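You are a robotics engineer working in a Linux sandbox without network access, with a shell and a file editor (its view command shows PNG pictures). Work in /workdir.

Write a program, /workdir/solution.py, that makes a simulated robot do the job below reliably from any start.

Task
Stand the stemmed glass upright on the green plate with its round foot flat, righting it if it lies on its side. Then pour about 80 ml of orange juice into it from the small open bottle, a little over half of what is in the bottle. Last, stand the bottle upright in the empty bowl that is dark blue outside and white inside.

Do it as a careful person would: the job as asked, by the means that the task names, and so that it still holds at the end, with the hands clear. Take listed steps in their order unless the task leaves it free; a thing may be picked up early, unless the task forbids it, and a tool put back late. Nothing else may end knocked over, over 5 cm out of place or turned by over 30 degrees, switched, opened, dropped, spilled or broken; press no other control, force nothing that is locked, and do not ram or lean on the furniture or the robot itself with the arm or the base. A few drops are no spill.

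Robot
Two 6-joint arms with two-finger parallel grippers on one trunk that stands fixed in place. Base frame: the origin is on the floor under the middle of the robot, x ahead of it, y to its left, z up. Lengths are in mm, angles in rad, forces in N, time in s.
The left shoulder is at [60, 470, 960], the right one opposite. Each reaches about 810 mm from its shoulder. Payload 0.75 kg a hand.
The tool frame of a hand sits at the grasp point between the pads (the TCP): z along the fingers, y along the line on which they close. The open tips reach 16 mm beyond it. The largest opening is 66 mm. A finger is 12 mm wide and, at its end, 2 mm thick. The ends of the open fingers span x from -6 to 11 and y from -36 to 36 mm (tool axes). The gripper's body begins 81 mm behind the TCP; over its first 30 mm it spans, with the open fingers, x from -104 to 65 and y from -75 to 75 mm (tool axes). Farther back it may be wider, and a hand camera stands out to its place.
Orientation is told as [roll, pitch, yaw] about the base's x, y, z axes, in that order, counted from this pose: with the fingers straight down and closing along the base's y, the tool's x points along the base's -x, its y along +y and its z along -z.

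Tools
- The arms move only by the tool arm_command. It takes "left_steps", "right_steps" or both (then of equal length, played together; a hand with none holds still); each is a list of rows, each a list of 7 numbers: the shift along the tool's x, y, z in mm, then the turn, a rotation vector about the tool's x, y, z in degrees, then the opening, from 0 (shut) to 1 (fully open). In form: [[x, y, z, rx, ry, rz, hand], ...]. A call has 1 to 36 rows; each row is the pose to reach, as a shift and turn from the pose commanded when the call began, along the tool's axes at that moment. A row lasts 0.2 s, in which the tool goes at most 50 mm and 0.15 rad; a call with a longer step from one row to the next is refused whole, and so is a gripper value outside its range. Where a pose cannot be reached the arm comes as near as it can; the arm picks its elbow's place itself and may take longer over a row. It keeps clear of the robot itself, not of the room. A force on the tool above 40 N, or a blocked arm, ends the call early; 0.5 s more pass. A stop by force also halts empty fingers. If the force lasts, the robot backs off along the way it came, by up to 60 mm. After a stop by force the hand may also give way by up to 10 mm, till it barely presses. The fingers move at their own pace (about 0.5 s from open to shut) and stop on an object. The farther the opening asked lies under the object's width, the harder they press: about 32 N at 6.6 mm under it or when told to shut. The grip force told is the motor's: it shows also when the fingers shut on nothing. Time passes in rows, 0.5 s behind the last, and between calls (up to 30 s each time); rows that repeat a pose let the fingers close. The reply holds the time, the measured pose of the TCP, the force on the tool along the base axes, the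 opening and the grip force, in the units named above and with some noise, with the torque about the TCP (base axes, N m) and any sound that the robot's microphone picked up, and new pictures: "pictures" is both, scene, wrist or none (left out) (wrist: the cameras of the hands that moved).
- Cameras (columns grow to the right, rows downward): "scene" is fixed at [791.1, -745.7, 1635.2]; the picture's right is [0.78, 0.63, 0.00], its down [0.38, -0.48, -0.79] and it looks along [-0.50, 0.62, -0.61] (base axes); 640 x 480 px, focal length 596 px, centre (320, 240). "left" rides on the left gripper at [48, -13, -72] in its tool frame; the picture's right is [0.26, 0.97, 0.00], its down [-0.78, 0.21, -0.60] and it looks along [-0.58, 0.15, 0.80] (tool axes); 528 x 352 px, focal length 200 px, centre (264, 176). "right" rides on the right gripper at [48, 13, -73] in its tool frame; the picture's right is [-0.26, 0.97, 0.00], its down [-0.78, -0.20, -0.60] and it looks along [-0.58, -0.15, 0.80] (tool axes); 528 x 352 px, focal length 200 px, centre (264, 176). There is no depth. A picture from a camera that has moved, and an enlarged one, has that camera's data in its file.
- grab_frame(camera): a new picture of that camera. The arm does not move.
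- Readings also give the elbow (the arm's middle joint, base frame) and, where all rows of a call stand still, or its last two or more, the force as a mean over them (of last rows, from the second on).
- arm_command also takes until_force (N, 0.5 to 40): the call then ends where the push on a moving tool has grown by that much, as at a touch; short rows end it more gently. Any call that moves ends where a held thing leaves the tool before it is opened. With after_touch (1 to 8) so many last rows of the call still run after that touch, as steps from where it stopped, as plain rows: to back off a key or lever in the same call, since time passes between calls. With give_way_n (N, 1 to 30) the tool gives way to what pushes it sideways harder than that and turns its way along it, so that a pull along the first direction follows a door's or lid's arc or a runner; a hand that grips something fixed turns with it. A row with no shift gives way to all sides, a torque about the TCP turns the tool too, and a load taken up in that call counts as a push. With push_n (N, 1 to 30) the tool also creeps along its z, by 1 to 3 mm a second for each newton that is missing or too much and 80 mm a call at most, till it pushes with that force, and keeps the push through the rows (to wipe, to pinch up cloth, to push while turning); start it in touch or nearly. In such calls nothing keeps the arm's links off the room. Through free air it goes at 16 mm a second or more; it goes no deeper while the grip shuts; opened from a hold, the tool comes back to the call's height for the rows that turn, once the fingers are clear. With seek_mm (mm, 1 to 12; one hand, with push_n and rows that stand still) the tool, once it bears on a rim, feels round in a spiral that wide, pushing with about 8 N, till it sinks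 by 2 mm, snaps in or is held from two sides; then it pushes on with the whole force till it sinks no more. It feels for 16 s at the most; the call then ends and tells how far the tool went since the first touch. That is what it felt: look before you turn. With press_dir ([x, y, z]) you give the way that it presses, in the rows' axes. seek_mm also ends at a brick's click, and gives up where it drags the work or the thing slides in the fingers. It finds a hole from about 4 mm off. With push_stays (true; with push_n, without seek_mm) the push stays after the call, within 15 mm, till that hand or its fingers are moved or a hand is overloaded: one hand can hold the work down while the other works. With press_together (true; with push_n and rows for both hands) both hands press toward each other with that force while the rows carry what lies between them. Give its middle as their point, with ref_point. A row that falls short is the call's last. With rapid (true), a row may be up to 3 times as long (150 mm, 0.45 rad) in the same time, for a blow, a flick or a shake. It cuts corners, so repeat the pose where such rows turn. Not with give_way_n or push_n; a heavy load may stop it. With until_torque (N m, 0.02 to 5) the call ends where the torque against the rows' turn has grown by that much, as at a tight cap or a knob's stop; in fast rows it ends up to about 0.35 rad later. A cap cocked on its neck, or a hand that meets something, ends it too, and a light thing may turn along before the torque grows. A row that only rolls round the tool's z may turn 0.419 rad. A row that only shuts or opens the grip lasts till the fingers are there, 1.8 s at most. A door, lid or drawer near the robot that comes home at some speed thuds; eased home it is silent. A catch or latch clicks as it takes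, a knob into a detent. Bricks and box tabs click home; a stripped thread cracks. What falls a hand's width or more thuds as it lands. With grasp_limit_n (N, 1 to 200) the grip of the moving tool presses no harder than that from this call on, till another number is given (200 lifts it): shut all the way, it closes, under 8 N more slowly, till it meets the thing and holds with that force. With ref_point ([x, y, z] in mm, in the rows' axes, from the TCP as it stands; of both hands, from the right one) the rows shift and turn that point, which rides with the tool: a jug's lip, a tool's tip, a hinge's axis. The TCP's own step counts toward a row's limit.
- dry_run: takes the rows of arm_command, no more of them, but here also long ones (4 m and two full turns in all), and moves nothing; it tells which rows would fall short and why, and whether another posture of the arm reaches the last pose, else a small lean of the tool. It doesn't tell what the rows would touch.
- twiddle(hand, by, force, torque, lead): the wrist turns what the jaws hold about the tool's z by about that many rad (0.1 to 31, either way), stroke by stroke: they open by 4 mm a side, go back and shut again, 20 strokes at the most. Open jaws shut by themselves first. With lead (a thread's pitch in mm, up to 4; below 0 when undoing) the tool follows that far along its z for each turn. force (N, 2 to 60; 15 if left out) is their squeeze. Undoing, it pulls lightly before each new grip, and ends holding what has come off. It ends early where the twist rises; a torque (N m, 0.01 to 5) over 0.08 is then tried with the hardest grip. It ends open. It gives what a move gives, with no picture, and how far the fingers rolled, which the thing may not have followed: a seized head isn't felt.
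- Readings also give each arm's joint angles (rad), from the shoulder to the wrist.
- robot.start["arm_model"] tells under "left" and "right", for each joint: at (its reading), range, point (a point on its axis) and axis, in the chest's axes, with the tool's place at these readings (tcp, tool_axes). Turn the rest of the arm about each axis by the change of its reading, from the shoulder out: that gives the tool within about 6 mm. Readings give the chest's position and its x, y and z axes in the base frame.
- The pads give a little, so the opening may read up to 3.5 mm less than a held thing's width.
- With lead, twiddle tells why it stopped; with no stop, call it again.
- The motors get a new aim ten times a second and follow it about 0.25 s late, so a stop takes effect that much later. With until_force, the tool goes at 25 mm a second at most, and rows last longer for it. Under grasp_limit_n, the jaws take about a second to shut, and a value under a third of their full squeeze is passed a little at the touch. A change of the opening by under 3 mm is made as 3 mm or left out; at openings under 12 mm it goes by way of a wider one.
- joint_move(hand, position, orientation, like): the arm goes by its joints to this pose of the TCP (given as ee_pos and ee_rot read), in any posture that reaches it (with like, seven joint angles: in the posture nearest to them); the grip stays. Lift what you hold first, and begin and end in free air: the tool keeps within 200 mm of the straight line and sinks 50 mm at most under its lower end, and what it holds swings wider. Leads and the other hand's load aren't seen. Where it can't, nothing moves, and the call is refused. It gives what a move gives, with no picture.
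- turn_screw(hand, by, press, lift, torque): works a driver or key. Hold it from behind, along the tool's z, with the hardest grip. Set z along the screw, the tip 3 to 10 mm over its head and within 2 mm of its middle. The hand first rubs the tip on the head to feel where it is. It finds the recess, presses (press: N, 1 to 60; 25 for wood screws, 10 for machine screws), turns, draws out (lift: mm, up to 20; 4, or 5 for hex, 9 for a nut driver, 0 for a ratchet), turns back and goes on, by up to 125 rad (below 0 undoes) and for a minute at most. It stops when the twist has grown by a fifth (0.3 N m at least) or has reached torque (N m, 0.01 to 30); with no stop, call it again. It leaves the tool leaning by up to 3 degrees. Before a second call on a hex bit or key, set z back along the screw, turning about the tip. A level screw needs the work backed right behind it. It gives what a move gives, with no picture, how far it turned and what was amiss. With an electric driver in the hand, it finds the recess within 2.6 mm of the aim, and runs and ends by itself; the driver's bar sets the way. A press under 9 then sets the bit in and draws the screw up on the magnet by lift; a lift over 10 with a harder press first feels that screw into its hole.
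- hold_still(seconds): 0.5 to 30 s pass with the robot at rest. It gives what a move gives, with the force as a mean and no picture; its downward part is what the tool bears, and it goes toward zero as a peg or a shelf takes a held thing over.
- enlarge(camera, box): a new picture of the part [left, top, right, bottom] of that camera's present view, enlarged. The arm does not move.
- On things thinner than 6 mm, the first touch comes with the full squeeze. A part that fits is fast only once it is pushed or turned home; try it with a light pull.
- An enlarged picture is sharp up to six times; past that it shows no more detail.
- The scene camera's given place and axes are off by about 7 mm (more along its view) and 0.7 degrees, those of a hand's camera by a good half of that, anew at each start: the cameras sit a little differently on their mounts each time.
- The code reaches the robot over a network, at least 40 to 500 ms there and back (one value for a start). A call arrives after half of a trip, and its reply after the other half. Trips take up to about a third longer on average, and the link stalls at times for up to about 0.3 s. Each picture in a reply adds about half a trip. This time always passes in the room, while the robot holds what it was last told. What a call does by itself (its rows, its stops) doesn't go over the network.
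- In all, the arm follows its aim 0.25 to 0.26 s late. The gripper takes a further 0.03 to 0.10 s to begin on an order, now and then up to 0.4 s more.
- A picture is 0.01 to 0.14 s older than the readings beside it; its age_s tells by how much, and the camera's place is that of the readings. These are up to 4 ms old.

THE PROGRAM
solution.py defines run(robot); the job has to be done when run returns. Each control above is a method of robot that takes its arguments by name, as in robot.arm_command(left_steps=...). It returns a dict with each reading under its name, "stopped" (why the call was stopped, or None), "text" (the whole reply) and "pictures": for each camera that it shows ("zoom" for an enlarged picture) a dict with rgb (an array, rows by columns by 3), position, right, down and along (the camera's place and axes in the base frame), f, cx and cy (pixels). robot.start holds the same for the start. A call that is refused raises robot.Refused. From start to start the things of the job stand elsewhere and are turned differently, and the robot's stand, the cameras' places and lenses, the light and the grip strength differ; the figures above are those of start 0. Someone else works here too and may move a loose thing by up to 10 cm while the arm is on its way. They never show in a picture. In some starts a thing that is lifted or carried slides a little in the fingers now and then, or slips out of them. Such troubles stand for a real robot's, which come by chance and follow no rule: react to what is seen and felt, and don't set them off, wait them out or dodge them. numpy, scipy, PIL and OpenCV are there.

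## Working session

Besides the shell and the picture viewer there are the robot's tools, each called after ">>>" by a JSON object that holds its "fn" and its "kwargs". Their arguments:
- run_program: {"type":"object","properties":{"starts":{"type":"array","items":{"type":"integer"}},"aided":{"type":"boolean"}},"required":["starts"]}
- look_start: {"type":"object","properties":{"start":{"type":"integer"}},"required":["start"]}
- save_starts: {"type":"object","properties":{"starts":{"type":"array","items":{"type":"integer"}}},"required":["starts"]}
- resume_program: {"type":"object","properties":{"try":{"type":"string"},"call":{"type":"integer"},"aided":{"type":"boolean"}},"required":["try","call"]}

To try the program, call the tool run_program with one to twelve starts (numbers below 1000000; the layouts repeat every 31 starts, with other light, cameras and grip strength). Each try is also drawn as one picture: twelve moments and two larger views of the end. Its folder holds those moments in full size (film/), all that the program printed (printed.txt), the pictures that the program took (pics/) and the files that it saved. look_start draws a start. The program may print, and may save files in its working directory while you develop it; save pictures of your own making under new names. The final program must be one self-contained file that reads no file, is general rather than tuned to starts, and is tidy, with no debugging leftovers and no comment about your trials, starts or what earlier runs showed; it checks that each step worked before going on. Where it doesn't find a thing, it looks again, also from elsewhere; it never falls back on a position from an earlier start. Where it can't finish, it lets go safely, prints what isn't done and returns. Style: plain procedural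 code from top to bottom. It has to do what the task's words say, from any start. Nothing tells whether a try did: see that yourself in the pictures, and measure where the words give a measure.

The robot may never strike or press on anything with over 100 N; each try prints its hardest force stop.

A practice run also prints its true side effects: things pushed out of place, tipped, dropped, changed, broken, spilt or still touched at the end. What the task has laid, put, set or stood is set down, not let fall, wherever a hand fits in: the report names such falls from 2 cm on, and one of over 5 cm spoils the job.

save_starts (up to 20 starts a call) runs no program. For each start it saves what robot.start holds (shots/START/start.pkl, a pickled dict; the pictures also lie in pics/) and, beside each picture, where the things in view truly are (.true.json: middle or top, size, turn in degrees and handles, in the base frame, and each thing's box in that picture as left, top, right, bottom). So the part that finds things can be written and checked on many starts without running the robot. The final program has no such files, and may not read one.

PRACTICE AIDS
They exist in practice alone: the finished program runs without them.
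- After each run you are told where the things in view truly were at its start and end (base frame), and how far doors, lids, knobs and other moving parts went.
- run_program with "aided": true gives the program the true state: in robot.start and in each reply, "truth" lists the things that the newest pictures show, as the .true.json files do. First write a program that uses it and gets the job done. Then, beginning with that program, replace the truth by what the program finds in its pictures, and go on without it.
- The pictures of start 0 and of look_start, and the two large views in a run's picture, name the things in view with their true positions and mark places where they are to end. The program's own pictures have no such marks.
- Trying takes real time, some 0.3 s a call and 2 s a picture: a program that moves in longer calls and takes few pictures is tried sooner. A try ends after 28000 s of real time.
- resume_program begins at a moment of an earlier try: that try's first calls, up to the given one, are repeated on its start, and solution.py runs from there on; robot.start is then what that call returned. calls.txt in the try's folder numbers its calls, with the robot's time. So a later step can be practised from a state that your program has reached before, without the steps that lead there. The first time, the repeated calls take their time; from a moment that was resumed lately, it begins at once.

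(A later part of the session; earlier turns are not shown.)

```bash
cd /workdir && cat src/c_motion.py
```

```text
# ---------------------------------------------------------------- the arms

class Trouble(Exception):
    """A step did not work."""


def hand_axes(azimuth, dip):
    """Axes of a hand whose fingers point to an azimuth and dip below the level."""
    return Rotation.from_euler("ZY", [azimuth, dip - 90], degrees=True).as_matrix() @ FINGERS_DOWN


def bearing(hand, position):
    return azimuth_of(position - SHOULDERS[hand])


def facing(hand, position, dip):
    """The pose at a position in which the fingers point away from the shoulder."""
    return np.array(position, float), hand_axes(bearing(hand, position), dip)


def in_arm_plane(hand, pose):
    """The pose turned so that the fingers point away from the shoulder; the wrist can't lock there."""
    return pose[0], yawed(bearing(hand, pose[0]) - azimuth_of(pose[1][:, 2])) @ pose[1]


def drawn_back(pose, distance):
    return pose[0] - pose[1][:, 2] * distance, pose[1]


def raised(pose, height):
    return pose[0] + UP * height, pose[1]


def posture(hand, pose):
    """The seven joint angles for a pose, with the forearm rolled least, or None if out of reach."""
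    wrist = drawn_back(pose, HAND_LENGTH)[0] - SHOULDERS[hand]
    span, upper, crook = np.linalg.norm(wrist), np.hypot(*UPPER_ARM), np.arctan2(*UPPER_ARM)
    if not 110 < span < LONGEST_SPAN:
        return None
    waist = np.arctan2(wrist[1], wrist[0])
    shoulder = np.arccos(wrist[2] / span) - np.arccos((upper ** 2 + span ** 2 - FOREARM ** 2) / (2 * upper * span)) - crook
    elbow = np.pi - np.arccos((upper ** 2 + FOREARM ** 2 - span ** 2) / (2 * upper * FOREARM)) + crook
    forearm = turn(UP * waist) @ turn([0, shoulder + elbow - np.pi / 2, 0])
    rest = forearm.T @ pose[1] @ FINGERS_DOWN @ turn([0, np.pi / 2, 0])
    side = -1.0 if rest[2, 0] > 0 else 1.0
    roll, bend = np.arctan2(side * rest[1, 0], -side * rest[2, 0]), side * np.arccos(np.clip(rest[0, 0], -1, 1))
    rest = (turn([roll, 0, 0]) @ turn([0, bend, 0])).T @ rest
    if not (-1.75 < shoulder < 1.17 and elbow < 3.0 and -1.75 < bend < 2.12):
        return None
    mirror = -1.0 if hand == "left" else 1.0
    return np.array([mirror * waist, shoulder, 0, elbow, mirror * roll, bend, mirror * np.arctan2(rest[2, 1], rest[1, 1])])


def first_in_reach(hand, ways):
    """The first of several ways, each a list of poses, that the arm can take whole."""
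    for way in ways:
        if all(posture(hand, pose) is not None for pose in way):
            return way
    raise Trouble(f"a place lies beyond the {hand} arm's reach")


def hand_pose(reading, hand):
    axes = Rotation.from_euler("xyz", reading[hand + "_ee_rot"]).as_matrix() @ FINGERS_DOWN
    return np.array(reading[hand + "_ee_pos"], float), axes


def grip_width(rig, hand):
    return rig.reading[hand + "_grip_width"]


def take_reply(rig, hand, reply, aim):
    """Notes a move's readings and the pose that the arm now aims at."""
    rig.reading, rig.trim[hand], rig.unrest = reply, UNMOVED, max(rig.unrest, 0.7)
    failure = reply["stopped"] or ("out of reach" in reply["text"] and "out of reach")
    rig.aim[hand] = hand_pose(reply, hand) if failure else aim
    if failure:
        raise Trouble(f"the {hand} arm did not get through: {failure}")
    if hand == rig.holder and grip_width(rig, hand) < 2.5:
        raise Trouble(f"the {rig.thing.name} has slipped out")


def follow(rig, hand, poses):
    """Moves a hand through poses, one every 0.2 s."""
    for first in range(0, len(poses), 36):
        part = poses[first:first + 36]
        steps = [compose(inverse(rig.aim[hand]), pose) for pose in part]
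        rows = [[*map(float, shift), *map(float, np.degrees(turn_of(axes))), rig.opening[hand]] for shift, axes in steps]
        take_reply(rig, hand, rig.robot.arm_command(**{hand + "_steps": rows}), part[-1])


def eased(rows):
    """Shares of a way that starts and ends gently and is nowhere faster than that many even rows."""
    count = max(int(np.ceil(rows * np.pi / 2)), 1)
    return [*(0.5 - 0.5 * np.cos(np.pi * np.arange(1, count + 1) / count)), 1.0]


def glide(rig, hand, pose, speed=160.0):
    """Moves the hand's aim along a straight line to a pose."""
    position, axes = rig.aim[hand]
    shift, twist = pose[0] - position, turn_of(pose[1] @ axes.T)
    shares = eased(5 * max(np.linalg.norm(shift), 300 * np.linalg.norm(twist)) / speed)
    follow(rig, hand, [(position + shift * share, turn(twist * share) @ axes) for share in shares])


def glide_in_reach(rig, hand, poses, speed):
    """Glides to the first of some poses that is in reach, if there is one."""
    for pose in poses:
        if posture(hand, pose) is not None:
            return glide(rig, hand, pose, speed)


def aim_for(rig, hand, pose):
    """The aim that brings the hand's reading to a pose, if it goes on trailing its aim as now.

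    It leads by no more than sag and friction explain, so that the hand can't press hard on what it meets.
    """
    position, axes = hand_pose(rig.reading, hand)
    lead = np.clip(rig.aim[hand][0] - position, [-8, -8, 0], [8, 8, 36])
    twist = turn_of(axes.T @ rig.aim[hand][1])
    return pose[0] + lead, pose[1] @ turn(twist * min(1, 0.07 / (np.linalg.norm(twist) + 1e-9)))


def settle(rig, hand, pose, speed=80.0, plane=False, rounds=5):
    """Brings the hand's reading to a pose against the joints' friction, most exactly sideways."""
    for _ in range(rounds):
        shift, axes = compose(inverse(hand_pose(rig.reading, hand)), pose)
        if abs(shift[1]) < 1.5 and np.linalg.norm(shift) < 3.5 and np.linalg.norm(turn_of(axes)) < 0.025:
            return
        aim = aim_for(rig, hand, pose)
        glide(rig, hand, in_arm_plane(hand, aim) if plane else aim, speed)


def travel(rig, hand, pose):
    """Takes a hand through free air to a pose: by its joints or, where it can't, along a straight line."""
    joints = posture(hand, first_in_reach(hand, [[pose]])[0])
    angles = Rotation.from_matrix(pose[1] @ FINGERS_DOWN).as_euler("xyz")
    try:
        reply = rig.robot.joint_move(hand=hand, position=pose[0].tolist(), orientation=angles.tolist(), like=joints.tolist())
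    except rig.robot.Refused:
        return glide(rig, hand, pose)
    rig.unrest = 2.5
    take_reply(rig, hand, reply, pose)


def touch_down(rig, hand, height):
    """Lowers a hand in small steps till what it holds bears on something, at about a height of the hand.

    The touch shows in that the hand stays behind its aim. Friction does the same until it has begun to sink.
    """
    stalled, sinking = 0.0, False
    for _ in range(24):
        before = hand_pose(rig.reading, hand)[0][2]
        glide(rig, hand, raised(rig.aim[hand], -3))
        sunk = before - hand_pose(rig.reading, hand)[0][2]
        stalled, sinking = (0.0, True) if sunk > 2 else (stalled + 3 - sunk, sinking)
        if stalled >= (27 if not sinking else 4.5 if before < height + 6 else 11):
            return
    raise Trouble("nothing was felt under the thing in the hand")


def rest(rig, hand):
    travel(rig, hand, facing(hand, *RESTING[hand]))


def set_grip(rig, hand, opening):
    rig.opening[hand] = opening
    follow(rig, hand, [rig.aim[hand]] * 4)


def come_to_rest(rig):
    """Waits while the soft arms creep after a move, which their readings don't show."""
    if rig.unrest:
        rig.reading, rig.unrest = rig.robot.hold_still(seconds=rig.unrest), 0.0


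def look(rig, camera, middle, radius):
    """A new picture, enlarged to what lies within a radius of a point. The arms first come to rest."""
    view = rig.robot.start["pictures"][camera]
    if camera != "scene":
        come_to_rest(rig)
        view = seen_from(view, compose(rig.trim[camera], compose(hand_pose(rig.reading, camera), rig.mount[camera])))
    circle = ring(radius, 0, 16)[0]
    corners = project(view, middle + np.vstack([np.roll(circle, k, axis=1) for k in range(3)]))
    size = np.array(view["rgb"].shape[1::-1])
    low = np.clip(corners.min(0), 0, size - 60)
    high = np.clip(corners.max(0), low + 60, size)
    picture = rig.robot.enlarge(camera=camera, box=[*map(int, low), *map(int, high)])["pictures"]["zoom"]
    return seen_from(picture, camera_of(view))
```

```bash
cd /workdir && sed -n 1,275p src/d_task.py
```

```text
# ---------------------------------------------------------------- looking

def look_at(rig, camera, thing, pose, margin):
    return look(rig, camera, pose[0] + pose[1][:, 2] * thing.height / 2, 0.58 * thing.height + margin)


def see_thing(rig, camera, thing, pose, within, slack=0, spread=ANY_POSE):
    """The pose of the glass or the bottle, which is within some mm of a pose and some degrees of its lean.

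    Where the spread leaves the juice's level free, that is noted too.
    """
    picture = look_at(rig, camera, thing, pose, within)
    grain = max(within / 12, 2.0)
    offsets = offsets_within(within, grain, np.arange(-within, within + 1, grain))
    middle = UP * thing.height / 2
    leans = np.unique(offsets_within(slack, 6) * (np.array(spread[3:6]) > FIXED), axis=0)
    turns = [turn(np.radians(lean) @ sight_axes(picture, pose[0]).T @ pose[1]) for lean in leans]
    levels = [rig.level] + [level for level in LEVELS if abs(level - rig.level) < spread[6]]
    guesses = [(compose(pose, (middle - axes @ middle, axes)), level) for axes in turns for level in levels]
    pose, level, match = thing.search(picture, guesses, offsets, grain, spread)
    if match < thing.match:
        raise Trouble(f"the {thing.name} is not where it was")
    rig.level = level
    return pose


def on_counter(position):
    return np.array([position[0], position[1], COUNTER])


def see_dish(rig, hand, dish):
    """Notes and gives the place of the plate or the bowl. As it stands level, it puts the hand's camera right."""
    place = rig.place[dish.name]
    for within in (50, 170):
        pose = find_dish(look(rig, hand, place + UP * dish.rim[1], dish.rim[0] + within), dish, place, within, 5)
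        if pose is not None:
            level = (on_counter(pose[0]), swing(pose[1][:, 2], UP) @ pose[1])
            rig.trim[hand] = compose(compose(level, inverse(pose)), rig.trim[hand])
            rig.place[dish.name] = level[0]
            return level[0]
    raise Trouble(f"the {dish.name} is not where it was")


def watch(rig, hand, place, height=245, azimuth=None):
    """Puts a hand where its camera has a clear view of a place on the counter and of what is over it.

    It looks the way that the arm points or, as nearly as it reaches, toward a given azimuth.
    After a trouble it looks from elsewhere: from higher up, or from farther round to its own side.
    """
    higher, farther_round = ((0, 0), (45, 0), (0, 20), (70, 12))[rig.troubles % 4]
    own = bearing(hand, place)
    wanted = own - farther_round * np.sign(SHOULDERS[hand][1]) if azimuth is None else azimuth
    views = [(a, distance) for a in np.linspace(wanted, own, 10) for distance in range(220, 560, 20)]
    views.sort(key=lambda view: abs(view[0] - wanted) + view[1] / 10)
    ways = ([(place - heading(a) * distance + UP * (height + higher), hand_axes(a, 30 + (5500 + 45 * higher) / distance))]
            for a, distance in views)
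    travel(rig, hand, first_in_reach(hand, ways)[0])


def survey(rig, find, name):
    """Seeks a thing all over the counter: by the scene camera, then by the hands' cameras."""
    found = find("scene", look(rig, "scene", *WORKSPACE))
    for hand, y in (("left", 100), ("right", -200), ("left", 350), ("right", -450)):
        if found is None and hand != rig.holder:
            watch(rig, hand, np.array([500, y, COUNTER]))
            found = find(hand, look(rig, hand, *WORKSPACE))
            rest(rig, hand)
    if found is None:
        raise Trouble(f"the {name} was not found")
    return found


def seek_dish(rig, dish):
    """Notes and gives the place of the plate or the bowl, roughly."""
    def find(camera, picture):
        return find_dish(picture, dish, *WORKSPACE, 2 if camera == "scene" else 5)
    rig.place[dish.name] = on_counter(survey(rig, find, dish.name)[0])
    return rig.place[dish.name]


def bottle_standing(rig, camera, place, within):
    """Pose, level and match of the bottle, standing on the counter or in a dish within some mm of a place."""
    levels = [rig.level] if rig.full else range(50, 90, 10)
    guesses = [((on_counter(place), yawed(a)), level) for a in range(0, 90, 15) for level in levels]
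    picture = look_at(rig, camera, BOTTLE, guesses[0][0], within)
    spread = (20, 20, 15, 3, FIXED if camera == "scene" else 3, 8, FIXED if rig.full else 5)
    return search_bottle(picture, guesses, offsets_within(within, 4, range(-24, 25, 8)), 4, spread)


def seek_bottle(rig):
    """The pose of the standing bottle, roughly."""
    def find(camera, picture):
        colour, offsets = orangeness(picture), offsets_within(WORKSPACE[1], 6)
        guess = ((WORKSPACE[0], np.eye(3)), rig.level or 60)
        for (place, _), _ in likeliest([guess], offsets, 15, lambda p, l: juice_contrast(picture, colour, p, l, offsets, 6), 4):
            bottle, _, match = bottle_standing(rig, camera, place, 30)
            if match > BOTTLE.match + 0.1:
                return bottle
    return survey(rig, find, "bottle")


def seek_glass(rig):
    """The pose of the glass, roughly. It is faint, so it is sought patch by patch, beginning beside the plate."""
    turns = [np.eye(3)] + [yawed(a) @ turn([0, np.radians(81), 0]) for a in range(0, 360, 10)]
    offsets = offsets_within(130, 4, (-14, 0, 14))
    for camera in ("scene", "right"):
        for patch in sorted(offsets_within(350, 170), key=np.linalg.norm):
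            middle = rig.place["plate"] + patch + [0, -150, 52]
            if camera == "right":
                view = drawn_back((middle - [0, 60, 0], hand_axes(90, 92)), 190)
                if posture("right", view) is None:
                    continue
                travel(rig, "right", view)
            guesses = [((middle - axes[:, 2] * GLASS_HEIGHT / 2 + UP * 28 * axes[2, 2] ** 2, axes), 0) for axes in turns]
            glass, _, match = search_glass(look(rig, camera, middle, 190), guesses, offsets, 4, (20, 20, 20, 5, 5, 5, 1))
            if match > GLASS.match + 0.04:
                return glass
    raise Trouble("the glass was not found")


# ---------------------------------------------------------------- holding

def take(rig, hand, thing, pose, grasp_on, stops):
    """Leads the open fingers round a thing by sight, shuts them, and gives its pose in the hand.

    grasp_on gives the grasp for a pose of the thing. The hand looks from two distances before the
    grasp, and goes on from the second only when it stands truly in line. Because of the joints' play
    it comes to each look from behind, as it does to the grasp.
    """
    grasp = grasp_on(pose)
    for looks, (distance, within) in enumerate([(stops[0], thing.doubt), (stops[1], 20)] + [(stops[1], 14)] * 3):
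        stop = drawn_back(grasp, distance)
        if looks < 2:
            glide(rig, hand, stop, 130)
        else:
            aim = aim_for(rig, hand, stop)
            glide(rig, hand, drawn_back(aim, 25), 130)
            glide(rig, hand, aim, 130)
        settle(rig, hand, stop, rounds=3 if looks else 1)
        pose = see_thing(rig, hand, thing, pose, min(within, thing.doubt), 0, thing.from_near)
        position, axes = grasp_on(pose)
        grasp = position, (axes if looks == 0 or np.linalg.norm(turn_of(axes.T @ grasp[1])) > 0.1 else grasp[1])
        miss = compose(inverse(hand_pose(rig.reading, hand)), drawn_back(grasp, stops[1]))[0]
        if abs(miss[1]) < 4 and np.linalg.norm(miss) < 9:
            break
    else:
        raise Trouble(f"the fingers did not get in line with the {thing.name}")
    settle(rig, hand, grasp, 60)
    held = compose(inverse(hand_pose(rig.reading, hand)), pose)
    set_grip(rig, hand, 0.0)
    if abs(grip_width(rig, hand) - thing.width) > 4.5:
        raise Trouble(f"the fingers did not close on the {thing.name} as they should")
    return between_pads(held)


def between_pads(held):
    """A thing's pose in the hand as the shut fingers leave it: in their middle and square to their pads."""
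    dip, grip = angle(held[1][:, 2], UP) - 90, grip_height(held)
    axes = hand_axes(0, dip).T
    return (held[0] + held[1][:, 2] * grip) * [1, 0, 1] - axes[:, 2] * grip, axes


def held_pose(rig):
    return compose(hand_pose(rig.reading, rig.holder), rig.held)


def grip_height(held):
    """How far up a thing the fingers hold it."""
    return -held[0] @ held[1][:, 2]


def lift(rig, hand, thing, held, height):
    """Lifts what has just been grasped, and notes where it was taken from."""
    rig.holder, rig.thing, rig.held = hand, thing, held
    rig.taken_from = hand_pose(rig.reading, hand)
    glide(rig, hand, raised(rig.aim[hand], height), 110)


def withdraw(rig, hand):
    """Opens a hand without letting it sink, draws it back along its fingers and takes it clear of the counter."""
    if hand == rig.holder:
        rig.holder = None
    rig.opening[hand] = 1.0
    pressing = hand_pose(rig.reading, hand)[0][2] - rig.aim[hand][0][2]
    follow(rig, hand, [raised(rig.aim[hand], max(pressing + 16, 8))] * 5)
    glide_in_reach(rig, hand, [raised(drawn_back(rig.aim[hand], distance), 0.15 * distance) for distance in (120, 90, 60)], 90)
    rest(rig, hand)


def steer(rig, dish, offset, stages, axis=UP):
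    """Steers the held thing by the other hand's camera, which watches it and a dish.

    The thing's base is to come to an offset from the dish's middle and its axis along the given
    one. The stages are heights over that goal, each with the error that may be left there. Gives
    the hand's pose at the goal, and the thing's pose from the hand as that camera tells it.
    """
    hand, watcher = rig.holder, OTHER[rig.holder]
    held, within, slack, stage = rig.held, 60, 12, 0
    for attempt in range(10):
        expected = rig.place[dish.name]
        place = see_dish(rig, watcher, dish)
        if level_distance(place, expected) > (60 if attempt == 0 else 12):
            raise Trouble(f"the {dish.name} has been moved")
        now = hand_pose(rig.reading, hand)
        thing = see_thing(rig, watcher, rig.thing, compose(now, held), within, slack, rig.thing.from_afar)
        held, within, slack = compose(inverse(now), thing), 24, 6
        righting = swing(thing[1][:, 2], axis)
        goal = in_arm_plane(hand, (place + offset + righting @ (now[0] - thing[0]), righting @ now[1]))
        height, error = stages[stage]
        miss = thing[0] - place - offset - UP * height
        if np.hypot(*miss[:2]) < error and abs(miss[2]) < error + 3 and angle(thing[1][:, 2], axis) < 4.5:
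            stage += 1
        if stage == len(stages):
            return goal, held
        settle(rig, hand, raised(goal, stages[stage][0]), plane=True, rounds=4)
    raise Trouble(f"the {rig.thing.name} did not come to its place by the {dish.name}")


def stand_in(rig, dish, lean=0.0):
    """Stands the held thing in the middle of a dish.

    If it has to come down leaning away from the hand, by lean rad, it is then rocked back onto its foot.
    """
    hand, ahead = rig.holder, heading(bearing(rig.holder, rig.place[dish.name]))
    edge = GLASS_RINGS[0][0] * np.sin(lean)
    stages = ((dish.rim[1] + 10, 9), (0.47 * dish.rim[1], 5))
    goal, _ = steer(rig, dish, UP * (dish.floor + edge), stages, UP * np.cos(lean) + ahead * np.sin(lean))
    settle(rig, hand, raised(goal, 9), 50, plane=True, rounds=2)
    touch_down(rig, hand, goal[0][2])
    if edge > 2:
        glide(rig, hand, (rig.aim[hand][0] - ahead * grip_height(rig.held) * np.sin(lean) - UP * edge, rig.aim[hand][1]), 20)
    withdraw(rig, hand)


# ---------------------------------------------------------------- the glass

def glass_approach(glass):
    """The grasp on the stem, and the pose from which the hand looks at it first."""
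    axis = glass[1][:, 2]
    stem = glass[0] + axis * GLASS_GRIP
    if angle(axis, UP) < 30:
        grasps = [facing("right", stem, GLASS_DIP)]
    else:
        axes = hand_axes(azimuth_of(axis), angle(axis, UP) + GLASS_DIP)
        grasps = [(stem, turn(axis * np.radians(lean)) @ axes) for lean in (0, 12, -12, 24, -24, 36, -36)]
    ways = ([pose, drawn_back(pose, back), raised(pose, 150)] for back in (140, 100) for pose in grasps)
    return first_in_reach("right", ways)[:2]


def pick_glass(rig):
    """Takes the glass by its stem with the right hand and lifts it."""
    glass = seek_glass(rig)
    travel(rig, "right", glass_approach(glass)[1])
    glass = see_thing(rig, "right", GLASS, glass, 60, 9)
    lift(rig, "right", GLASS, take(rig, "right", GLASS, glass, lambda g: glass_approach(g)[0], (70, 25)), 140)


def glass_on_plate(rig):
    """Whether the left camera sees the glass standing flat on the plate's floor."""
    plate = see_dish(rig, "left", PLATE)
    try:
        glass = see_thing(rig, "left", GLASS, (plate + UP * PLATE.floor, np.eye(3)), 16)
    except Trouble:
        return False
    return level_distance(glass[0], plate) < 14 and angle(glass[1][:, 2], UP) < 4


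def stand_glass(rig):
    """Takes the glass by its stem, rights it and stands it in the middle of the plate."""
    watch(rig, "left", seek_dish(rig, PLATE))
    plate = see_dish(rig, "left", PLATE)
    if rig.holder is None or rig.thing is BOTTLE:
        if rig.thing is not None and glass_on_plate(rig):
            return rest(rig, "left")
```

```bash
cd /workdir && sed -n 275,530p src/d_task.py; cat dev/tail.py
```

```text
            return rest(rig, "left")
        if rig.holder is not None:
            put_back(rig)
            watch(rig, "left", plate)
        pick_glass(rig)
    over = plate + UP * (PLATE.floor + GLASS_GRIP + 85)
    if angle(held_pose(rig)[1][:, 2], UP) > 45:
        glide(rig, "right", facing("right", over + UP * 30, 70))
    travel(rig, "right", facing("right", over, GLASS_DIP))
    axis = see_thing(rig, "left", GLASS, held_pose(rig), 60, 19)[1][:, 2] @ hand_pose(rig.reading, "right")[1]
    rig.held = compose((np.zeros(3), swing(rig.held[1][:, 2], axis)), rig.held)
    dip = angle(axis, UP) - 90
    settle(rig, "right", facing("right", over - UP * 25, max(dip, LEAST_DIP)), plane=True, rounds=1)
    stand_in(rig, PLATE, np.radians(max(LEAST_DIP - dip, 0)))
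    if not glass_on_plate(rig):
        raise Trouble("the glass does not stand flat on the plate")
    rest(rig, "left")


# ---------------------------------------------------------------- the bottle

def squared(bottle, azimuth):
    """The same pose of the square bottle, with its x axis as near to an azimuth as can be."""
    return bottle[0], bottle[1] @ yawed(90 * round((azimuth - azimuth_of(bottle[1][:, 0])) / 90))


def bottle_grasp(bottle, height, dip):
    return compose(bottle, (UP * height, hand_axes(0, dip)))


def carrying_dip(place):
    """The steepest dip with which the left hand can lift the bottle out of the bowl at a place."""
    over = on_counter(place) + UP * (BOWL.rim[1] + CARRY_GRIP + 60)
    dips = [dip for dip in np.arange(CARRY_DIP, 30, -3) if posture("left", facing("left", over, dip)) is not None]
    if not dips:
        raise Trouble("a place lies beyond the left arm's reach")
    return dips[0]


def take_bottle(rig, hand, bottle, height, dip, thing=BOTTLE):
    return take(rig, hand, thing, bottle, lambda pose: bottle_grasp(pose, height, dip), (85, 46))


def pick_bottle(rig):
    """Takes the standing bottle with the left hand, high up by two faces, and lifts it."""
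    bottle = seek_bottle(rig)
    bottle, dip = squared(bottle, bearing("left", bottle[0])), carrying_dip(bottle[0])
    travel(rig, "left", drawn_back(bottle_grasp((on_counter(bottle[0]), bottle[1]), CARRY_GRIP + 20, dip), 140))
    found, level, match = bottle_standing(rig, "left", bottle[0], 70)
    if match < BOTTLE.match + 0.1:
        raise Trouble("the bottle is not where it was")
    rig.level = level
    lift(rig, "left", BOTTLE, take_bottle(rig, "left", squared(found, azimuth_of(bottle[1][:, 0])), CARRY_GRIP, dip), 160)


def hand_over(rig):
    """Passes the bottle to the right hand, which takes it low by the two free faces.

    Notes where each of the two arms reads the bottle to be.
    """
    travel(rig, "left", compose((HANDOVER, yawed(HANDOVER_AZIMUTHS["left"])), inverse(rig.held)))
    bottle = squared(held_pose(rig), HANDOVER_AZIMUTHS["right"])
    travel(rig, "right", drawn_back(bottle_grasp(bottle, POUR_GRIP, POUR_DIP), 130))
    bottle = see_thing(rig, "right", BOTTLE, bottle, 72, 6, POSE_AND_LEVEL)
    held = take_bottle(rig, "right", bottle, POUR_GRIP, POUR_DIP)
    rig.meeting["left"] = squared(held_pose(rig), HANDOVER_AZIMUTHS["right"])
    rig.holder, rig.held = "right", held
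    rig.meeting["right"] = held_pose(rig)
    withdraw(rig, "left")


def note_slide(rig):
    """Notes how far up the right hand's fingers now hold the bottle, by its own camera."""
    picture = look_at(rig, "right", BOTTLE, held_pose(rig), 20)
    rig.held = compose(rig.held, (UP * (juice_floor(picture, held_pose(rig)) - JUICE_FLOOR), np.eye(3)))


def hand_back(rig, dip):
    """Passes the bottle back to the left hand, where the two arms have met before."""
    note_slide(rig)
    pose = compose(rig.meeting["right"], inverse(rig.held))
    travel(rig, "right", raised(pose, 25))
    settle(rig, "right", pose)
    bottle = compose(rig.meeting["left"], compose(inverse(rig.meeting["right"]), held_pose(rig)))
    bottle = squared(bottle, HANDOVER_AZIMUTHS["left"])
    travel(rig, "left", drawn_back(bottle_grasp(bottle, CARRY_GRIP, dip), 130))
    rig.held = take_bottle(rig, "left", bottle, CARRY_GRIP, dip, HALF_HIDDEN)
    rig.holder = "left"
    withdraw(rig, "right")


def put_back(rig):
    """Sets down what a hand holds where it was taken from."""
    rest(rig, OTHER[rig.holder])
    if rig.holder == "right" and rig.thing is BOTTLE:
        hand_back(rig, carrying_dip(rig.taken_from[0]))
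    travel(rig, rig.holder, raised(rig.taken_from, 150))
    glide(rig, rig.holder, raised(rig.taken_from, 30), 100)
    touch_down(rig, rig.holder, rig.taken_from[0][2])
    withdraw(rig, rig.holder)


# ---------------------------------------------------------------- pouring

def measure_juice(rig, held):
    """Notes the level in the bottle in the right hand, by the left camera. Takes and gives its pose from the hand."""
    now = hand_pose(rig.reading, "right")
    held = compose(inverse(now), see_thing(rig, "left", BOTTLE, compose(now, held), 12, 0, LEVEL_AT_REST))
    rig.full = rig.full or rig.level
    return held


def poured(rig):
    return max(rig.full - rig.level, 0) * ML_PER_MM


def pouring_place(rig):
    """Where the upright bottle's base has to be, from the plate's middle, for a roll of the hand to tip it over the glass."""
    plate, grip = rig.place["plate"], grip_height(rig.held)
    aside = POUR_ASIDE + POUR_GRIP - grip
    ahead = -0.85 * (BOTTLE_HEIGHT - grip) * rig.held[1][2, 2]
    azimuth = bearing("right", plate) + np.degrees(np.arcsin(aside / level_distance(plate, SHOULDERS["right"])))
    return yawed(azimuth) @ [ahead, aside, PLATE.floor + GLASS_HEIGHT + POUR_ABOVE - grip]


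def tilt_for(rig, millilitres):
    """The bottle's tilt at which some more of its juice runs out."""
    return np.interp(rig.level - millilitres / ML_PER_MM, *SPILLING)


def roll(rig):
    """How far the right hand is read to be rolled over, in degrees."""
    axes = hand_pose(rig.reading, "right")[1]
    return np.degrees(np.arctan2(axes[2, 1], -axes[2, 0]))


def tip(rig, tilt):
    """Rolls the bottle over to a tilt, slowly at the last, lets it run out, and rights it again."""
    upright = rig.aim["right"]
    for goal, speed in ((min(tilt - 5, tilt_for(rig, 0) - 12), 160), (tilt, 18)):
        glide(rig, "right", (upright[0], rig.aim["right"][1] @ yawed(goal - roll(rig))), speed)
    rig.robot.hold_still(seconds=3)
    glide(rig, "right", upright)


def pour(rig):
    """Pours in small helpings. After each, the level tells how far the bottle truly leant.

    The left camera looks at it a little way back from the glass and from the front, where no finger hides the juice.
    """
    base = rig.place["plate"] + pouring_place(rig)
    azimuth = bearing("right", base)
    back = -POUR_BACK * heading(azimuth)
    travel(rig, "right", compose((base + back + UP * 60, yawed(azimuth)), inverse(rig.held)))
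    watch(rig, "left", on_counter(base + back / 2), 285, azimuth - 140)
    if not glass_on_plate(rig):
        rig.step = 0
        raise Trouble("the glass no longer stands on the plate")
    note_slide(rig)
    goal, held = steer(rig, PLATE, pouring_place(rig) + back, [(0, 7)])
    waiting, plate, tilt = rig.aim["right"], rig.place["plate"], None
    for _ in range(12):
        held = measure_juice(rig, held)
        missing = WANTED_ML - poured(rig)
        if missing < 3:
            rest(rig, "left")
            return glide(rig, "right", raised(rig.aim["right"], 60), 80)
        if level_distance(see_dish(rig, "left", PLATE), plate) > 12:
            raise Trouble("the plate has been moved")
        helping = 0.0 if tilt is None else min(missing, 0.65 * missing + 5)
        tilt = tilt_for(rig, 0) if tilt is None else tilt + tilt_for(rig, helping) - tilt_for(rig, 0)
        settle(rig, "right", (goal[0] - back, goal[1]), plane=True, rounds=2)
        tip(rig, tilt)
        rig.level -= helping / ML_PER_MM
        glide(rig, "right", waiting, 80)
    raise Trouble("the juice does not run as it should")


def serve_juice(rig):
    if rig.holder is None:
        pick_bottle(rig)
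    if rig.holder == "left":
        hand_over(rig)
    pour(rig)


def stand_bottle(rig):
    """Stands the bottle in the middle of the bowl with the left hand."""
    if rig.holder is None:
        pick_bottle(rig)
    bowl = seek_dish(rig, BOWL)
    dip = carrying_dip(bowl)
    if rig.holder == "right":
        hand_back(rig, dip)
    travel(rig, "left", facing("left", bowl + UP * (BOWL.rim[1] + 50 + CARRY_GRIP), dip))
    watch(rig, "right", bowl)
    stand_in(rig, BOWL)
    bowl = see_dish(rig, "right", BOWL)
    guesses = [((bowl + UP * BOWL.floor, yawed(a)), rig.level) for a in range(0, 90, 15)]
    picture = look_at(rig, "right", BOTTLE, guesses[0][0], 30)
    bottle, _, match = search_bottle(picture, guesses, offsets_within(30, 3), 3, (20, 20, FIXED, 4, FIXED, 8, 3))
    if match < HALF_HIDDEN.match or level_distance(bottle[0], bowl) > 20 or angle(bottle[1][:, 2], UP) > 8:
        raise Trouble("the bottle does not stand upright in the bowl")
    rest(rig, "right")


# ---------------------------------------------------------------- the job

def recover(rig):
    """After a trouble: notes a lost thing and takes the hands away, a held thing raised and the bottle upright."""
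    rig.reading = rig.robot.hold_still(seconds=1)
    if rig.holder is not None and grip_width(rig, rig.holder) < 2.5:
        rig.holder = None
    for hand in sorted(HANDS, key=lambda hand: hand == rig.holder):
        try:
            if hand != rig.holder:
                withdraw(rig, hand)
            else:
                position, axes = rig.aim[hand]
                righting = swing(held_pose(rig)[1][:, 2], UP) if rig.thing is BOTTLE else np.eye(3)
                heights = np.linspace(np.clip(COUNTER + 250 - position[2], 0, 150), 0, 8)
                glide_in_reach(rig, hand, [raised((position, righting @ axes), height) for height in heights], 120)
                rest(rig, hand)
        except Trouble as trouble:
            print(f"While drawing back, {trouble}.")


def run(robot):
    rig = SimpleNamespace(robot=robot, reading=robot.start, aim={}, opening={}, mount={}, trim={},
                          unrest=0.0, holder=None, thing=None, held=None, taken_from=None, meeting={},
                          step=0, troubles=0, place={}, level=0.0, full=0.0)
    for hand in HANDS:
        rig.aim[hand], rig.opening[hand], rig.trim[hand] = hand_pose(robot.start, hand), 1.0, UNMOVED
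        rig.mount[hand] = true_mount(robot.start["pictures"][hand], rig.aim[hand])
    steps = ((stand_glass, "standing the glass on the plate"), (serve_juice, "pouring the juice"),
             (stand_bottle, "standing the bottle in the bowl"))
    for _ in range(TRIES):
        try:
            while rig.step < len(steps):
                steps[rig.step][0](rig)
                rig.step, rig.troubles = rig.step + 1, 0
            print(f"Done: the glass stands on the plate with about {poured(rig):.0f} ml in it, the bottle in the bowl.")
            return
        except Trouble as trouble:
            print(f"While {steps[rig.step][1]}: {trouble}.")
            rig.troubles += 1
            recover(rig)
    try:
        if rig.holder is not None:
            put_back(rig)
    except Trouble as trouble:
        print(f"The {rig.thing.name} could not be put back: {trouble}.")
    print(f"Not done: {', '.join(name for _, name in steps[rig.step:])}. About {poured(rig):.0f} ml are poured.")

# ======================================================= DEV TAIL
import pickle, time, traceback, sys
np.set_printoptions(precision=1, suppress=True, linewidth=220)
_D = SimpleNamespace(log=[], out=None, n=0, truth={}, depth=0, t=0.0, rig=None, calls=0)
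def note(*a):
    _print(*a, file=_D.out); _D.out.flush()
def _caller(skip=('follow','take_reply','look','call','wrapped','glide','travel','<lambda>','<listcomp>','search_glass','search_bottle','see_thing','look_at','find_dish','find','survey','see_dish','bottle_standing')):
    f = sys._getframe(1); names=[]
    while f and f.f_code.co_name != 'run':
        if f.f_code.co_name not in skip and not f.f_code.co_name.startswith('_'): names.append(f.f_code.co_name)
        f = f.f_back
    return '<'.join(names[:2])
class _Proxy:
    def __init__(s, robot):
        s._r = robot; s.start = robot.start; s.Refused = robot.Refused; s.calls=0
        _D.log.append(('start', {}, robot.start)); s._truth(robot.start)
    def _truth(s, r):
        for t in r.get('truth') or []: _D.truth[t['name']] = t
    def __getattr__(s, name):
        def call(**kw):
            try: r = getattr(s._r, name)(**kw)
            except s._r.Refused as e:
                note('REFUSED', name, e); raise
            s.calls += 1; _D.calls = s.calls
            _D.log.append((_caller(), dict(kw, _name=name), r)); s._truth(r)
            _D.t = r.get('time', _D.t)
            if name == 'hold_still' and kw['seconds'] == 3 and _D.truth: _tipped()
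            return r
        return call
_take_reply = take_reply
def take_reply(rig, hand, reply, aim):
    _D.rig = rig
    p, R = hand_pose(reply, hand)
    note('#%d %.1f %s %s at' % (rig.robot.calls, reply['time'], _caller(), hand[0]), p, 'err', p - aim[0], np.degrees(turn_of(R @ aim[1].T)), 'F', np.array(reply[hand + '_contact_force']).round(),
         'w', reply[hand + '_grip_width'], reply[hand + '_gripper_force'], 'q4,5 %.2f %.2f' % tuple(reply[hand + '_joint angles'][4:6]), reply['stopped'] or '',
         ' | '.join(l for l in reply['text'].split('\n') if not l.startswith(('left_', 'right_', 'time', 'chest')) and 'joints allow' not in l))
    _take_reply(rig, hand, reply, aim)
def _draw(c, items, text):
    im = c['rgb'].copy()
    for (o, pose, lev), col in zip(items, [(0, 255, 255), (255, 0, 255)]):
        for u in traced(c, o, pose, lev)[1]: cv2.circle(im, (int(round(u[0] * 8)), int(round(u[1] * 8))), 7, col, -1, cv2.LINE_AA, 3)
    _D.n += 1
    cv2.putText(im, '%d %s' % (_D.n, text), (5, im.shape[0] - 8), 0, .5, (255, 255, 0), 1, cv2.LINE_AA)
    cv2.imwrite('v%03d.jpg' % _D.n, im[..., ::-1], [1, 88])
def _off(outline, pose):
    name, h = {'gl': ('coupe glass', 77), 'bo': ('juice bottle', 64), 'pl': ('side plate', 10)}[outline.__name__[:2]]
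    if outline.__name__.startswith('bowl'): name, h = 'cereal bowl', 34
    t = _D.truth.get(name)
    return '' if t is None else 'off %s' % (pose[0] + pose[1][:, 2] * h - t['centre']).round()
def _say(tag, picture, outline, pose, level, match, t0, args):
    z = pose[1][:, 2]
    _draw(picture, [(outline, pose, level)], '%s %s %.2f' % (_caller(), outline.__name__[:-8], match))
    note('   v%d %s %s %s' % (_D.n, _caller(), tag, outline.__name__[:-8]), pose[0], 'tilt %.1f az %.0f yaw %.1f level %.1f m %.2f (%.1fs)' % (angle(z, UP), azimuth_of(z), azimuth_of(pose[1][:, 0]) % 90, level, match, time.process_time() - t0), _off(outline, pose))
    _D.log.append(('fit', dict(truth=dict(_D.truth), call=_D.calls, v=_D.n, tag=tag, who=_caller(), outline=outline.__name__, picture=picture, args=args), dict(pose=pose, level=level, match=match)))
def _wrap(fn, outline):
    def wrapped(picture, *a, **k):
        t0 = time.process_time(); r = fn(picture, *a, **k)
        _say('search', picture, outline, *r, t0, a)
        return r
    return wrapped
search_glass, search_bottle = _wrap(search_glass, glass_outline), _wrap(search_bottle, bottle_outline)
GLASS.search, BOTTLE.search, HALF_HIDDEN.search = search_glass, search_bottle, search_bottle
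_find_dish = find_dish
def find_dish(picture, dish, *a, **k):
    t0 = time.process_time(); r = _find_dish(picture, dish, *a, **k)
    def outline(*_): return ring(*dish.rim, 120)
    outline.__name__ = dish.name + '_outline'
    if r is None:
        _draw(picture, [], 'no dish'); note('   v%d %s no %s' % (_D.n, _caller(), dish.name))
        _D.log.append(('fit', dict(v=_D.n, tag='dish', who=_caller(), outline=outline.__name__, picture=picture, args=a), None))
    else: _say('dish', picture, outline, r, 0, 0, t0, a)
    return r
def _tipped():
    rig = _D.rig
    _draw(look(rig, 'scene', rig.place['plate'] + UP * 150, 130), [], 'tipped')
    b, g = _D.truth.get('juice bottle'), _D.truth.get('coupe glass')
    note('   TIPPED v%d read %.1f true %s' % (_D.n, roll(rig), b.get('tilt')), 'mouth-glass', (np.array(b['centre']) + 64 * held_pose(rig)[1][:, 2] - g['centre'] - UP * 77) @ yawed(azimuth_of(rig.aim['right'][1][:, 2])))
_measure_juice = measure_juice
def _held(rig):
    return 'tcp in thing %s dip %.1f' % (-rig.held[0] @ rig.held[1], angle(rig.held[1][:, 2], UP) - 90)
def measure_juice(rig, *a):
    r = _measure_juice(rig, *a)
    note('   POURED %.1f level %.1f full %.1f' % (poured(rig), rig.level, rig.full), _held(rig))
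    return r
def _t(name):
    t = _D.truth.get(name) or {}
    return '%s tilt %s' % (t.get('centre'), t.get('tilt'))
def _peek(rig, tag, name):
    _draw(look(rig, 'scene', np.array(_D.truth[name]['centre']), 130), [], tag)
    note('   %s v%d' % (tag, _D.n), name, _t(name), 'plate', _t('side plate'), 'bowl', _t('cereal bowl'))
_set_grip = set_grip
def set_grip(rig, hand, opening):
    name = 'coupe glass' if rig.step == 0 else 'juice bottle'
    if _D.truth: _peek(rig, 'OPEN', name)
    _set_grip(rig, hand, opening)
    if _D.truth: _peek(rig, 'SHUT', name)
_touch_down = touch_down
def touch_down(rig, hand, height):
    name = 'coupe glass' if rig.thing is GLASS else 'juice bottle'
    if _D.truth: _peek(rig, 'ABOVE', name)
    _touch_down(rig, hand, height)
    if _D.truth: _peek(rig, 'DOWN', name)
    note('   touch %.1f' % (hand_pose(rig.reading, hand)[0][2] - height), 'aim', rig.aim[hand][0] - hand_pose(rig.reading, hand)[0])
def _final_level(rig):
    t = _D.truth['juice bottle']; c = np.array(t['centre']); pic = look(rig, 'scene', c, 80); c = np.array(_D.truth['juice bottle']['centre'])
    g = [((c - UP * 64, yawed(t['yaw'])), l) for l in (22, 28, 34, 40)]
    p, l, m = search_bottle(pic, g, offsets_within(40, 3, range(-30, 31, 6)), 3, (20, 20, 20, 3, FIXED if t.get('tilt', 0) < 2 else 3, 3, 5))
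    note('   FINAL level %.1f -> %.1f ml (own %.1f) m %.2f' % (l, (rig.full - l) * ML_PER_MM, poured(rig), m), _t('juice bottle'), _t('cereal bowl'))
_stand_in = stand_in
def stand_in(rig, dish, lean=0.0):
    note('   HELD', rig.thing.name, _held(rig), 'lean %.1f' % np.degrees(lean))
    _stand_in(rig, dish, lean)
TRIES = 4
_print = print
def print(*a, **k):
    _print(*a, **k)
    if 'file' not in k: note('!!', *a)
_run = run
def run(robot):
    _D.out = open('dbg.txt', 'w')
    try:
        _run(_Proxy(robot))
        if _D.truth and _D.rig.level < _D.rig.full - 9: _final_level(_D.rig)
    except Exception:
        note(traceback.format_exc()); print(traceback.format_exc().strip().split('\n')[-1])
    pickle.dump(_D.log, open('log.pkl', 'wb'))
    _D.out.close()
```

```bash
cd /workdir && cat dev/t24.py dev/t25.py dev/lib.py dev/ed.py dev/t26.py; ls runs | tail -30; cp -r src dev/src_026
```

```text
exec(open('/workdir/dev/lib.py').read())
import os
np.set_printoptions(precision=1,suppress=True,linewidth=200)
data=[]
for d in sorted(glob.glob('/workdir/runs/02[236]_*')):
    run=os.path.basename(d)
    L=load(run); st=L[0][2]; mount=true_mount(st['pictures']['right'],hand_pose(st,'right')); last=st; lev=None
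    for t,m,r in L[1:]:
        if t=='fit':
            if r and m['outline'].startswith('bottle'): lev=r['level']
            continue
        if 'right_ee_pos' in r: last=r
        if t.startswith('note_slide') and m['_name']=='enlarge':
            tool=hand_pose(last,'right'); b=[x for x in r.get('truth') or [] if x['name']=='juice bottle']
            data.append(dict(run=run,who=t,tool=tool,pic=seen_from(r['pictures']['zoom'],compose(tool,mount)),level=lev,truth=b[0] if b else None))
pickle.dump(data,open('/workdir/dev/own.pkl','wb')); print(len(data),[(d['run'][1:],round(d['level'])) for d in data], data[0]['pic']['rgb'].shape,data[0]['pic']['f'])
exec(open('/workdir/dev/lib.py').read())
np.set_printoptions(precision=1,suppress=True,linewidth=200)
D=pickle.load(open('/workdir/dev/own.pkl','rb'))
def gripped(grip,deep,dip):
    axes=hand_axes(0,dip).T
    return np.array([0,0,deep])-axes[:,2]*grip,axes
def outline_near(eye,up,level):
    wall,normals=bottle_section()
    return joined(column(eye,wall,normals,1.0,np.full(len(wall),BOTTLE_SHOULDER),0.0),juice_outline(eye,up,level))
def params(tool,pose):
    h=compose(inverse(tool),pose); t=-h[0]@h[1]
    return np.array([t[2],-t[0],angle(h[1][:,2],UP)-90,t[1]])
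def fit(d,mode):
    pic,tool=d['pic'],d['tool']
    guesses=[(compose(tool,gripped(32,0,dip)),l) for dip in range(-12,31,6) for l in (d['level']-10,d['level']-5,d['level'],d['level']+5)]
    offs=np.array([(x,0,z) for x in range(-18,19,2) for z in range(-14,15,2)])@tool[1].T
    p,l,m=search_bottle(pic,guesses,offs,2,(10,1,10,1,8,1,8))
    if mode: p,l,m=fit_outline(pic,log_colours(pic),outline_near,p,(10,1,10,1,8,1,8),3,l,0.03)
    return p,l,m
if __name__=='__main__':
  items=[]
  for i,d in enumerate(D):
    t0=time.time(); a=fit(d,0); b=fit(d,1)
    print(i,d['run'][1:],'lev %.0f'%d['level'],'T',d['truth'] and d['truth'].get('tilt'),'|',params(d['tool'],a[0]),'%.1f %.2f'%a[1:],'|',params(d['tool'],b[0]),'%.1f %.2f'%b[1:])
    if i in (19,20,40,41,21,22):
        c=magnified(d['pic'],(110,20,400,352),1.8,.8); im=c['rgb'].copy()
        for f,col in ((a,(0,255,255)),(b,(255,0,255))):
            for u in traced(c,outline_near,f[0],f[1])[1]: cv2.circle(im,(int(u[0]),int(u[1])),2,col,-1)
        items.append(im)
  show(items,3,.85)
import sys,glob,pickle,time
sys.path.insert(0,'/workdir/dev')
exec(''.join(open(f).read() for f in sorted(glob.glob('/workdir/src/*.py'))))
exec(open('/workdir/dev/viz.py').read())
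def fits(run): return [(m,r) for t,m,r in load(run) if t=='fit']
def show(items,cols=3,scale=1,out='/workdir/dev/v.png'): mont(items,out,cols,None,scale)
def desc(f): 
    p,l,m=f; z=p[1][:,2]
    return '%s tilt %.1f az %.0f yaw %.1f lev %.1f m %.2f'%(p[0].round(1),angle(z,UP),azimuth_of(z),azimuth_of(p[1][:,0])%90,l,m)
def magnified(pic,box,k,gamma=.7):
    x0,y0,x1,y1=box
    rgb=cv2.resize((255*(pic['rgb'][y0:y1,x0:x1]/255)**gamma).astype(np.uint8),None,fx=k,fy=k,interpolation=cv2.INTER_CUBIC)
    return dict(pic,rgb=rgb,f=pic['f']*k,cx=(pic['cx']-x0)*k,cy=(pic['cy']-y0)*k)
def around(pic,outline,pose,level,size=640,pad=12):
    u=traced(pic,outline,pose,level)[1]; H,W=pic['rgb'].shape[:2]
    lo=np.maximum(u.min(0)-pad,0).astype(int); hi=np.minimum(u.max(0)+pad,[W,H]).astype(int)
    return magnified(pic,(*lo,*hi),size/(hi-lo).max())
def over(pic,outline,pose,level=0,size=640,text=None):
    c=around(pic,outline,pose,level,size); im=c['rgb'].copy()
    for u in traced(c,outline,pose,level)[1]: cv2.circle(im,(int(round(u[0]*8)),int(round(u[1]*8))),9,(0,255,255),-1,cv2.LINE_AA,3)
    if text: cv2.putText(im,text,(5,im.shape[0]-8),0,.5,(255,255,0),1,cv2.LINE_AA)
    return im
def sub(f,a,b):
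    f={'a':'src/a_base.py','b':'src/b_vision.py','c':'src/c_motion.py','d':'src/d_task.py','t':'dev/tail.py'}[f]
    s=open('/workdir/'+f).read(); assert s.count(a)==1,(f,a,s.count(a)); open('/workdir/'+f,'w').write(s.replace(a,b))
def between(f,a,b,new):
    f={'a':'src/a_base.py','b':'src/b_vision.py','c':'src/c_motion.py','d':'src/d_task.py','t':'dev/tail.py'}[f]
    s=open('/workdir/'+f).read(); assert s.count(a)==1,(f,a,s.count(a)); i=s.index(a); j=s.index(b,i+1) if b else len(s); open('/workdir/'+f,'w').write(s[:i]+new+s[j:])
exec(open('/workdir/dev/lib.py').read())
import os
np.set_printoptions(precision=1,suppress=True,linewidth=200)
data=[]
for d in sorted(glob.glob('/workdir/runs/02[1236]_*')):
    run=os.path.basename(d); poured=False; n=0
    for m,r in fits(run):
        if not r or not m['outline'].startswith('bottle'): continue
        if m['who'].startswith('measure_juice'):
            n+=1
        t=m['truth'].get('juice bottle')
        if t is None or t['centre'][2]<900: continue
        data.append(dict(run=run,v=m['v'],who=m['who'],pic=m['picture'],args=m['args'],fit=r,truth=t,full=n<=1 and not (n==1 and not m['who'].startswith('measure'))))
pickle.dump(data,open('/workdir/dev/bot.pkl','wb'))
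import collections; print(len(data),collections.Counter((d['who'],d['full']) for d in data))
for d in data:
    if d['who'].startswith(('pick_bottle','seek_bottle','hand_over')) and d['full'] and abs(d['fit']['level']-70.5)>3.5 and d['fit']['match']>.5:
        g,o,gr,sp=d['args']; t0=time.time()
        l0=g[0][1]
        f=search_bottle(d['pic'],[(p,70.5) for p,l in g if l==l0],o,gr,sp[:6]+(1,))
        print(d['run'][1:],d['v'],d['who'][:11],'was lev %.1f m %.2f'%(d['fit']['level'],d['fit']['match']),d['fit']['pose'][0],'| at 70.5:',desc(f),'%.1fs'%(time.time()-t0))
021_start1
021_start2
021_start4
022_start11
022_start2
022_start25
022_start4
023_start13
023_start2
023_start25
023_start3
024_start13
025_start13
026_start0
026_start10
026_start12
026_start14
026_start16
026_start17
026_start18
026_start5
026_start6
026_start7
026_start8
026_start9
027_start0
028_start0
030_start0
031_start0
032_start5
```

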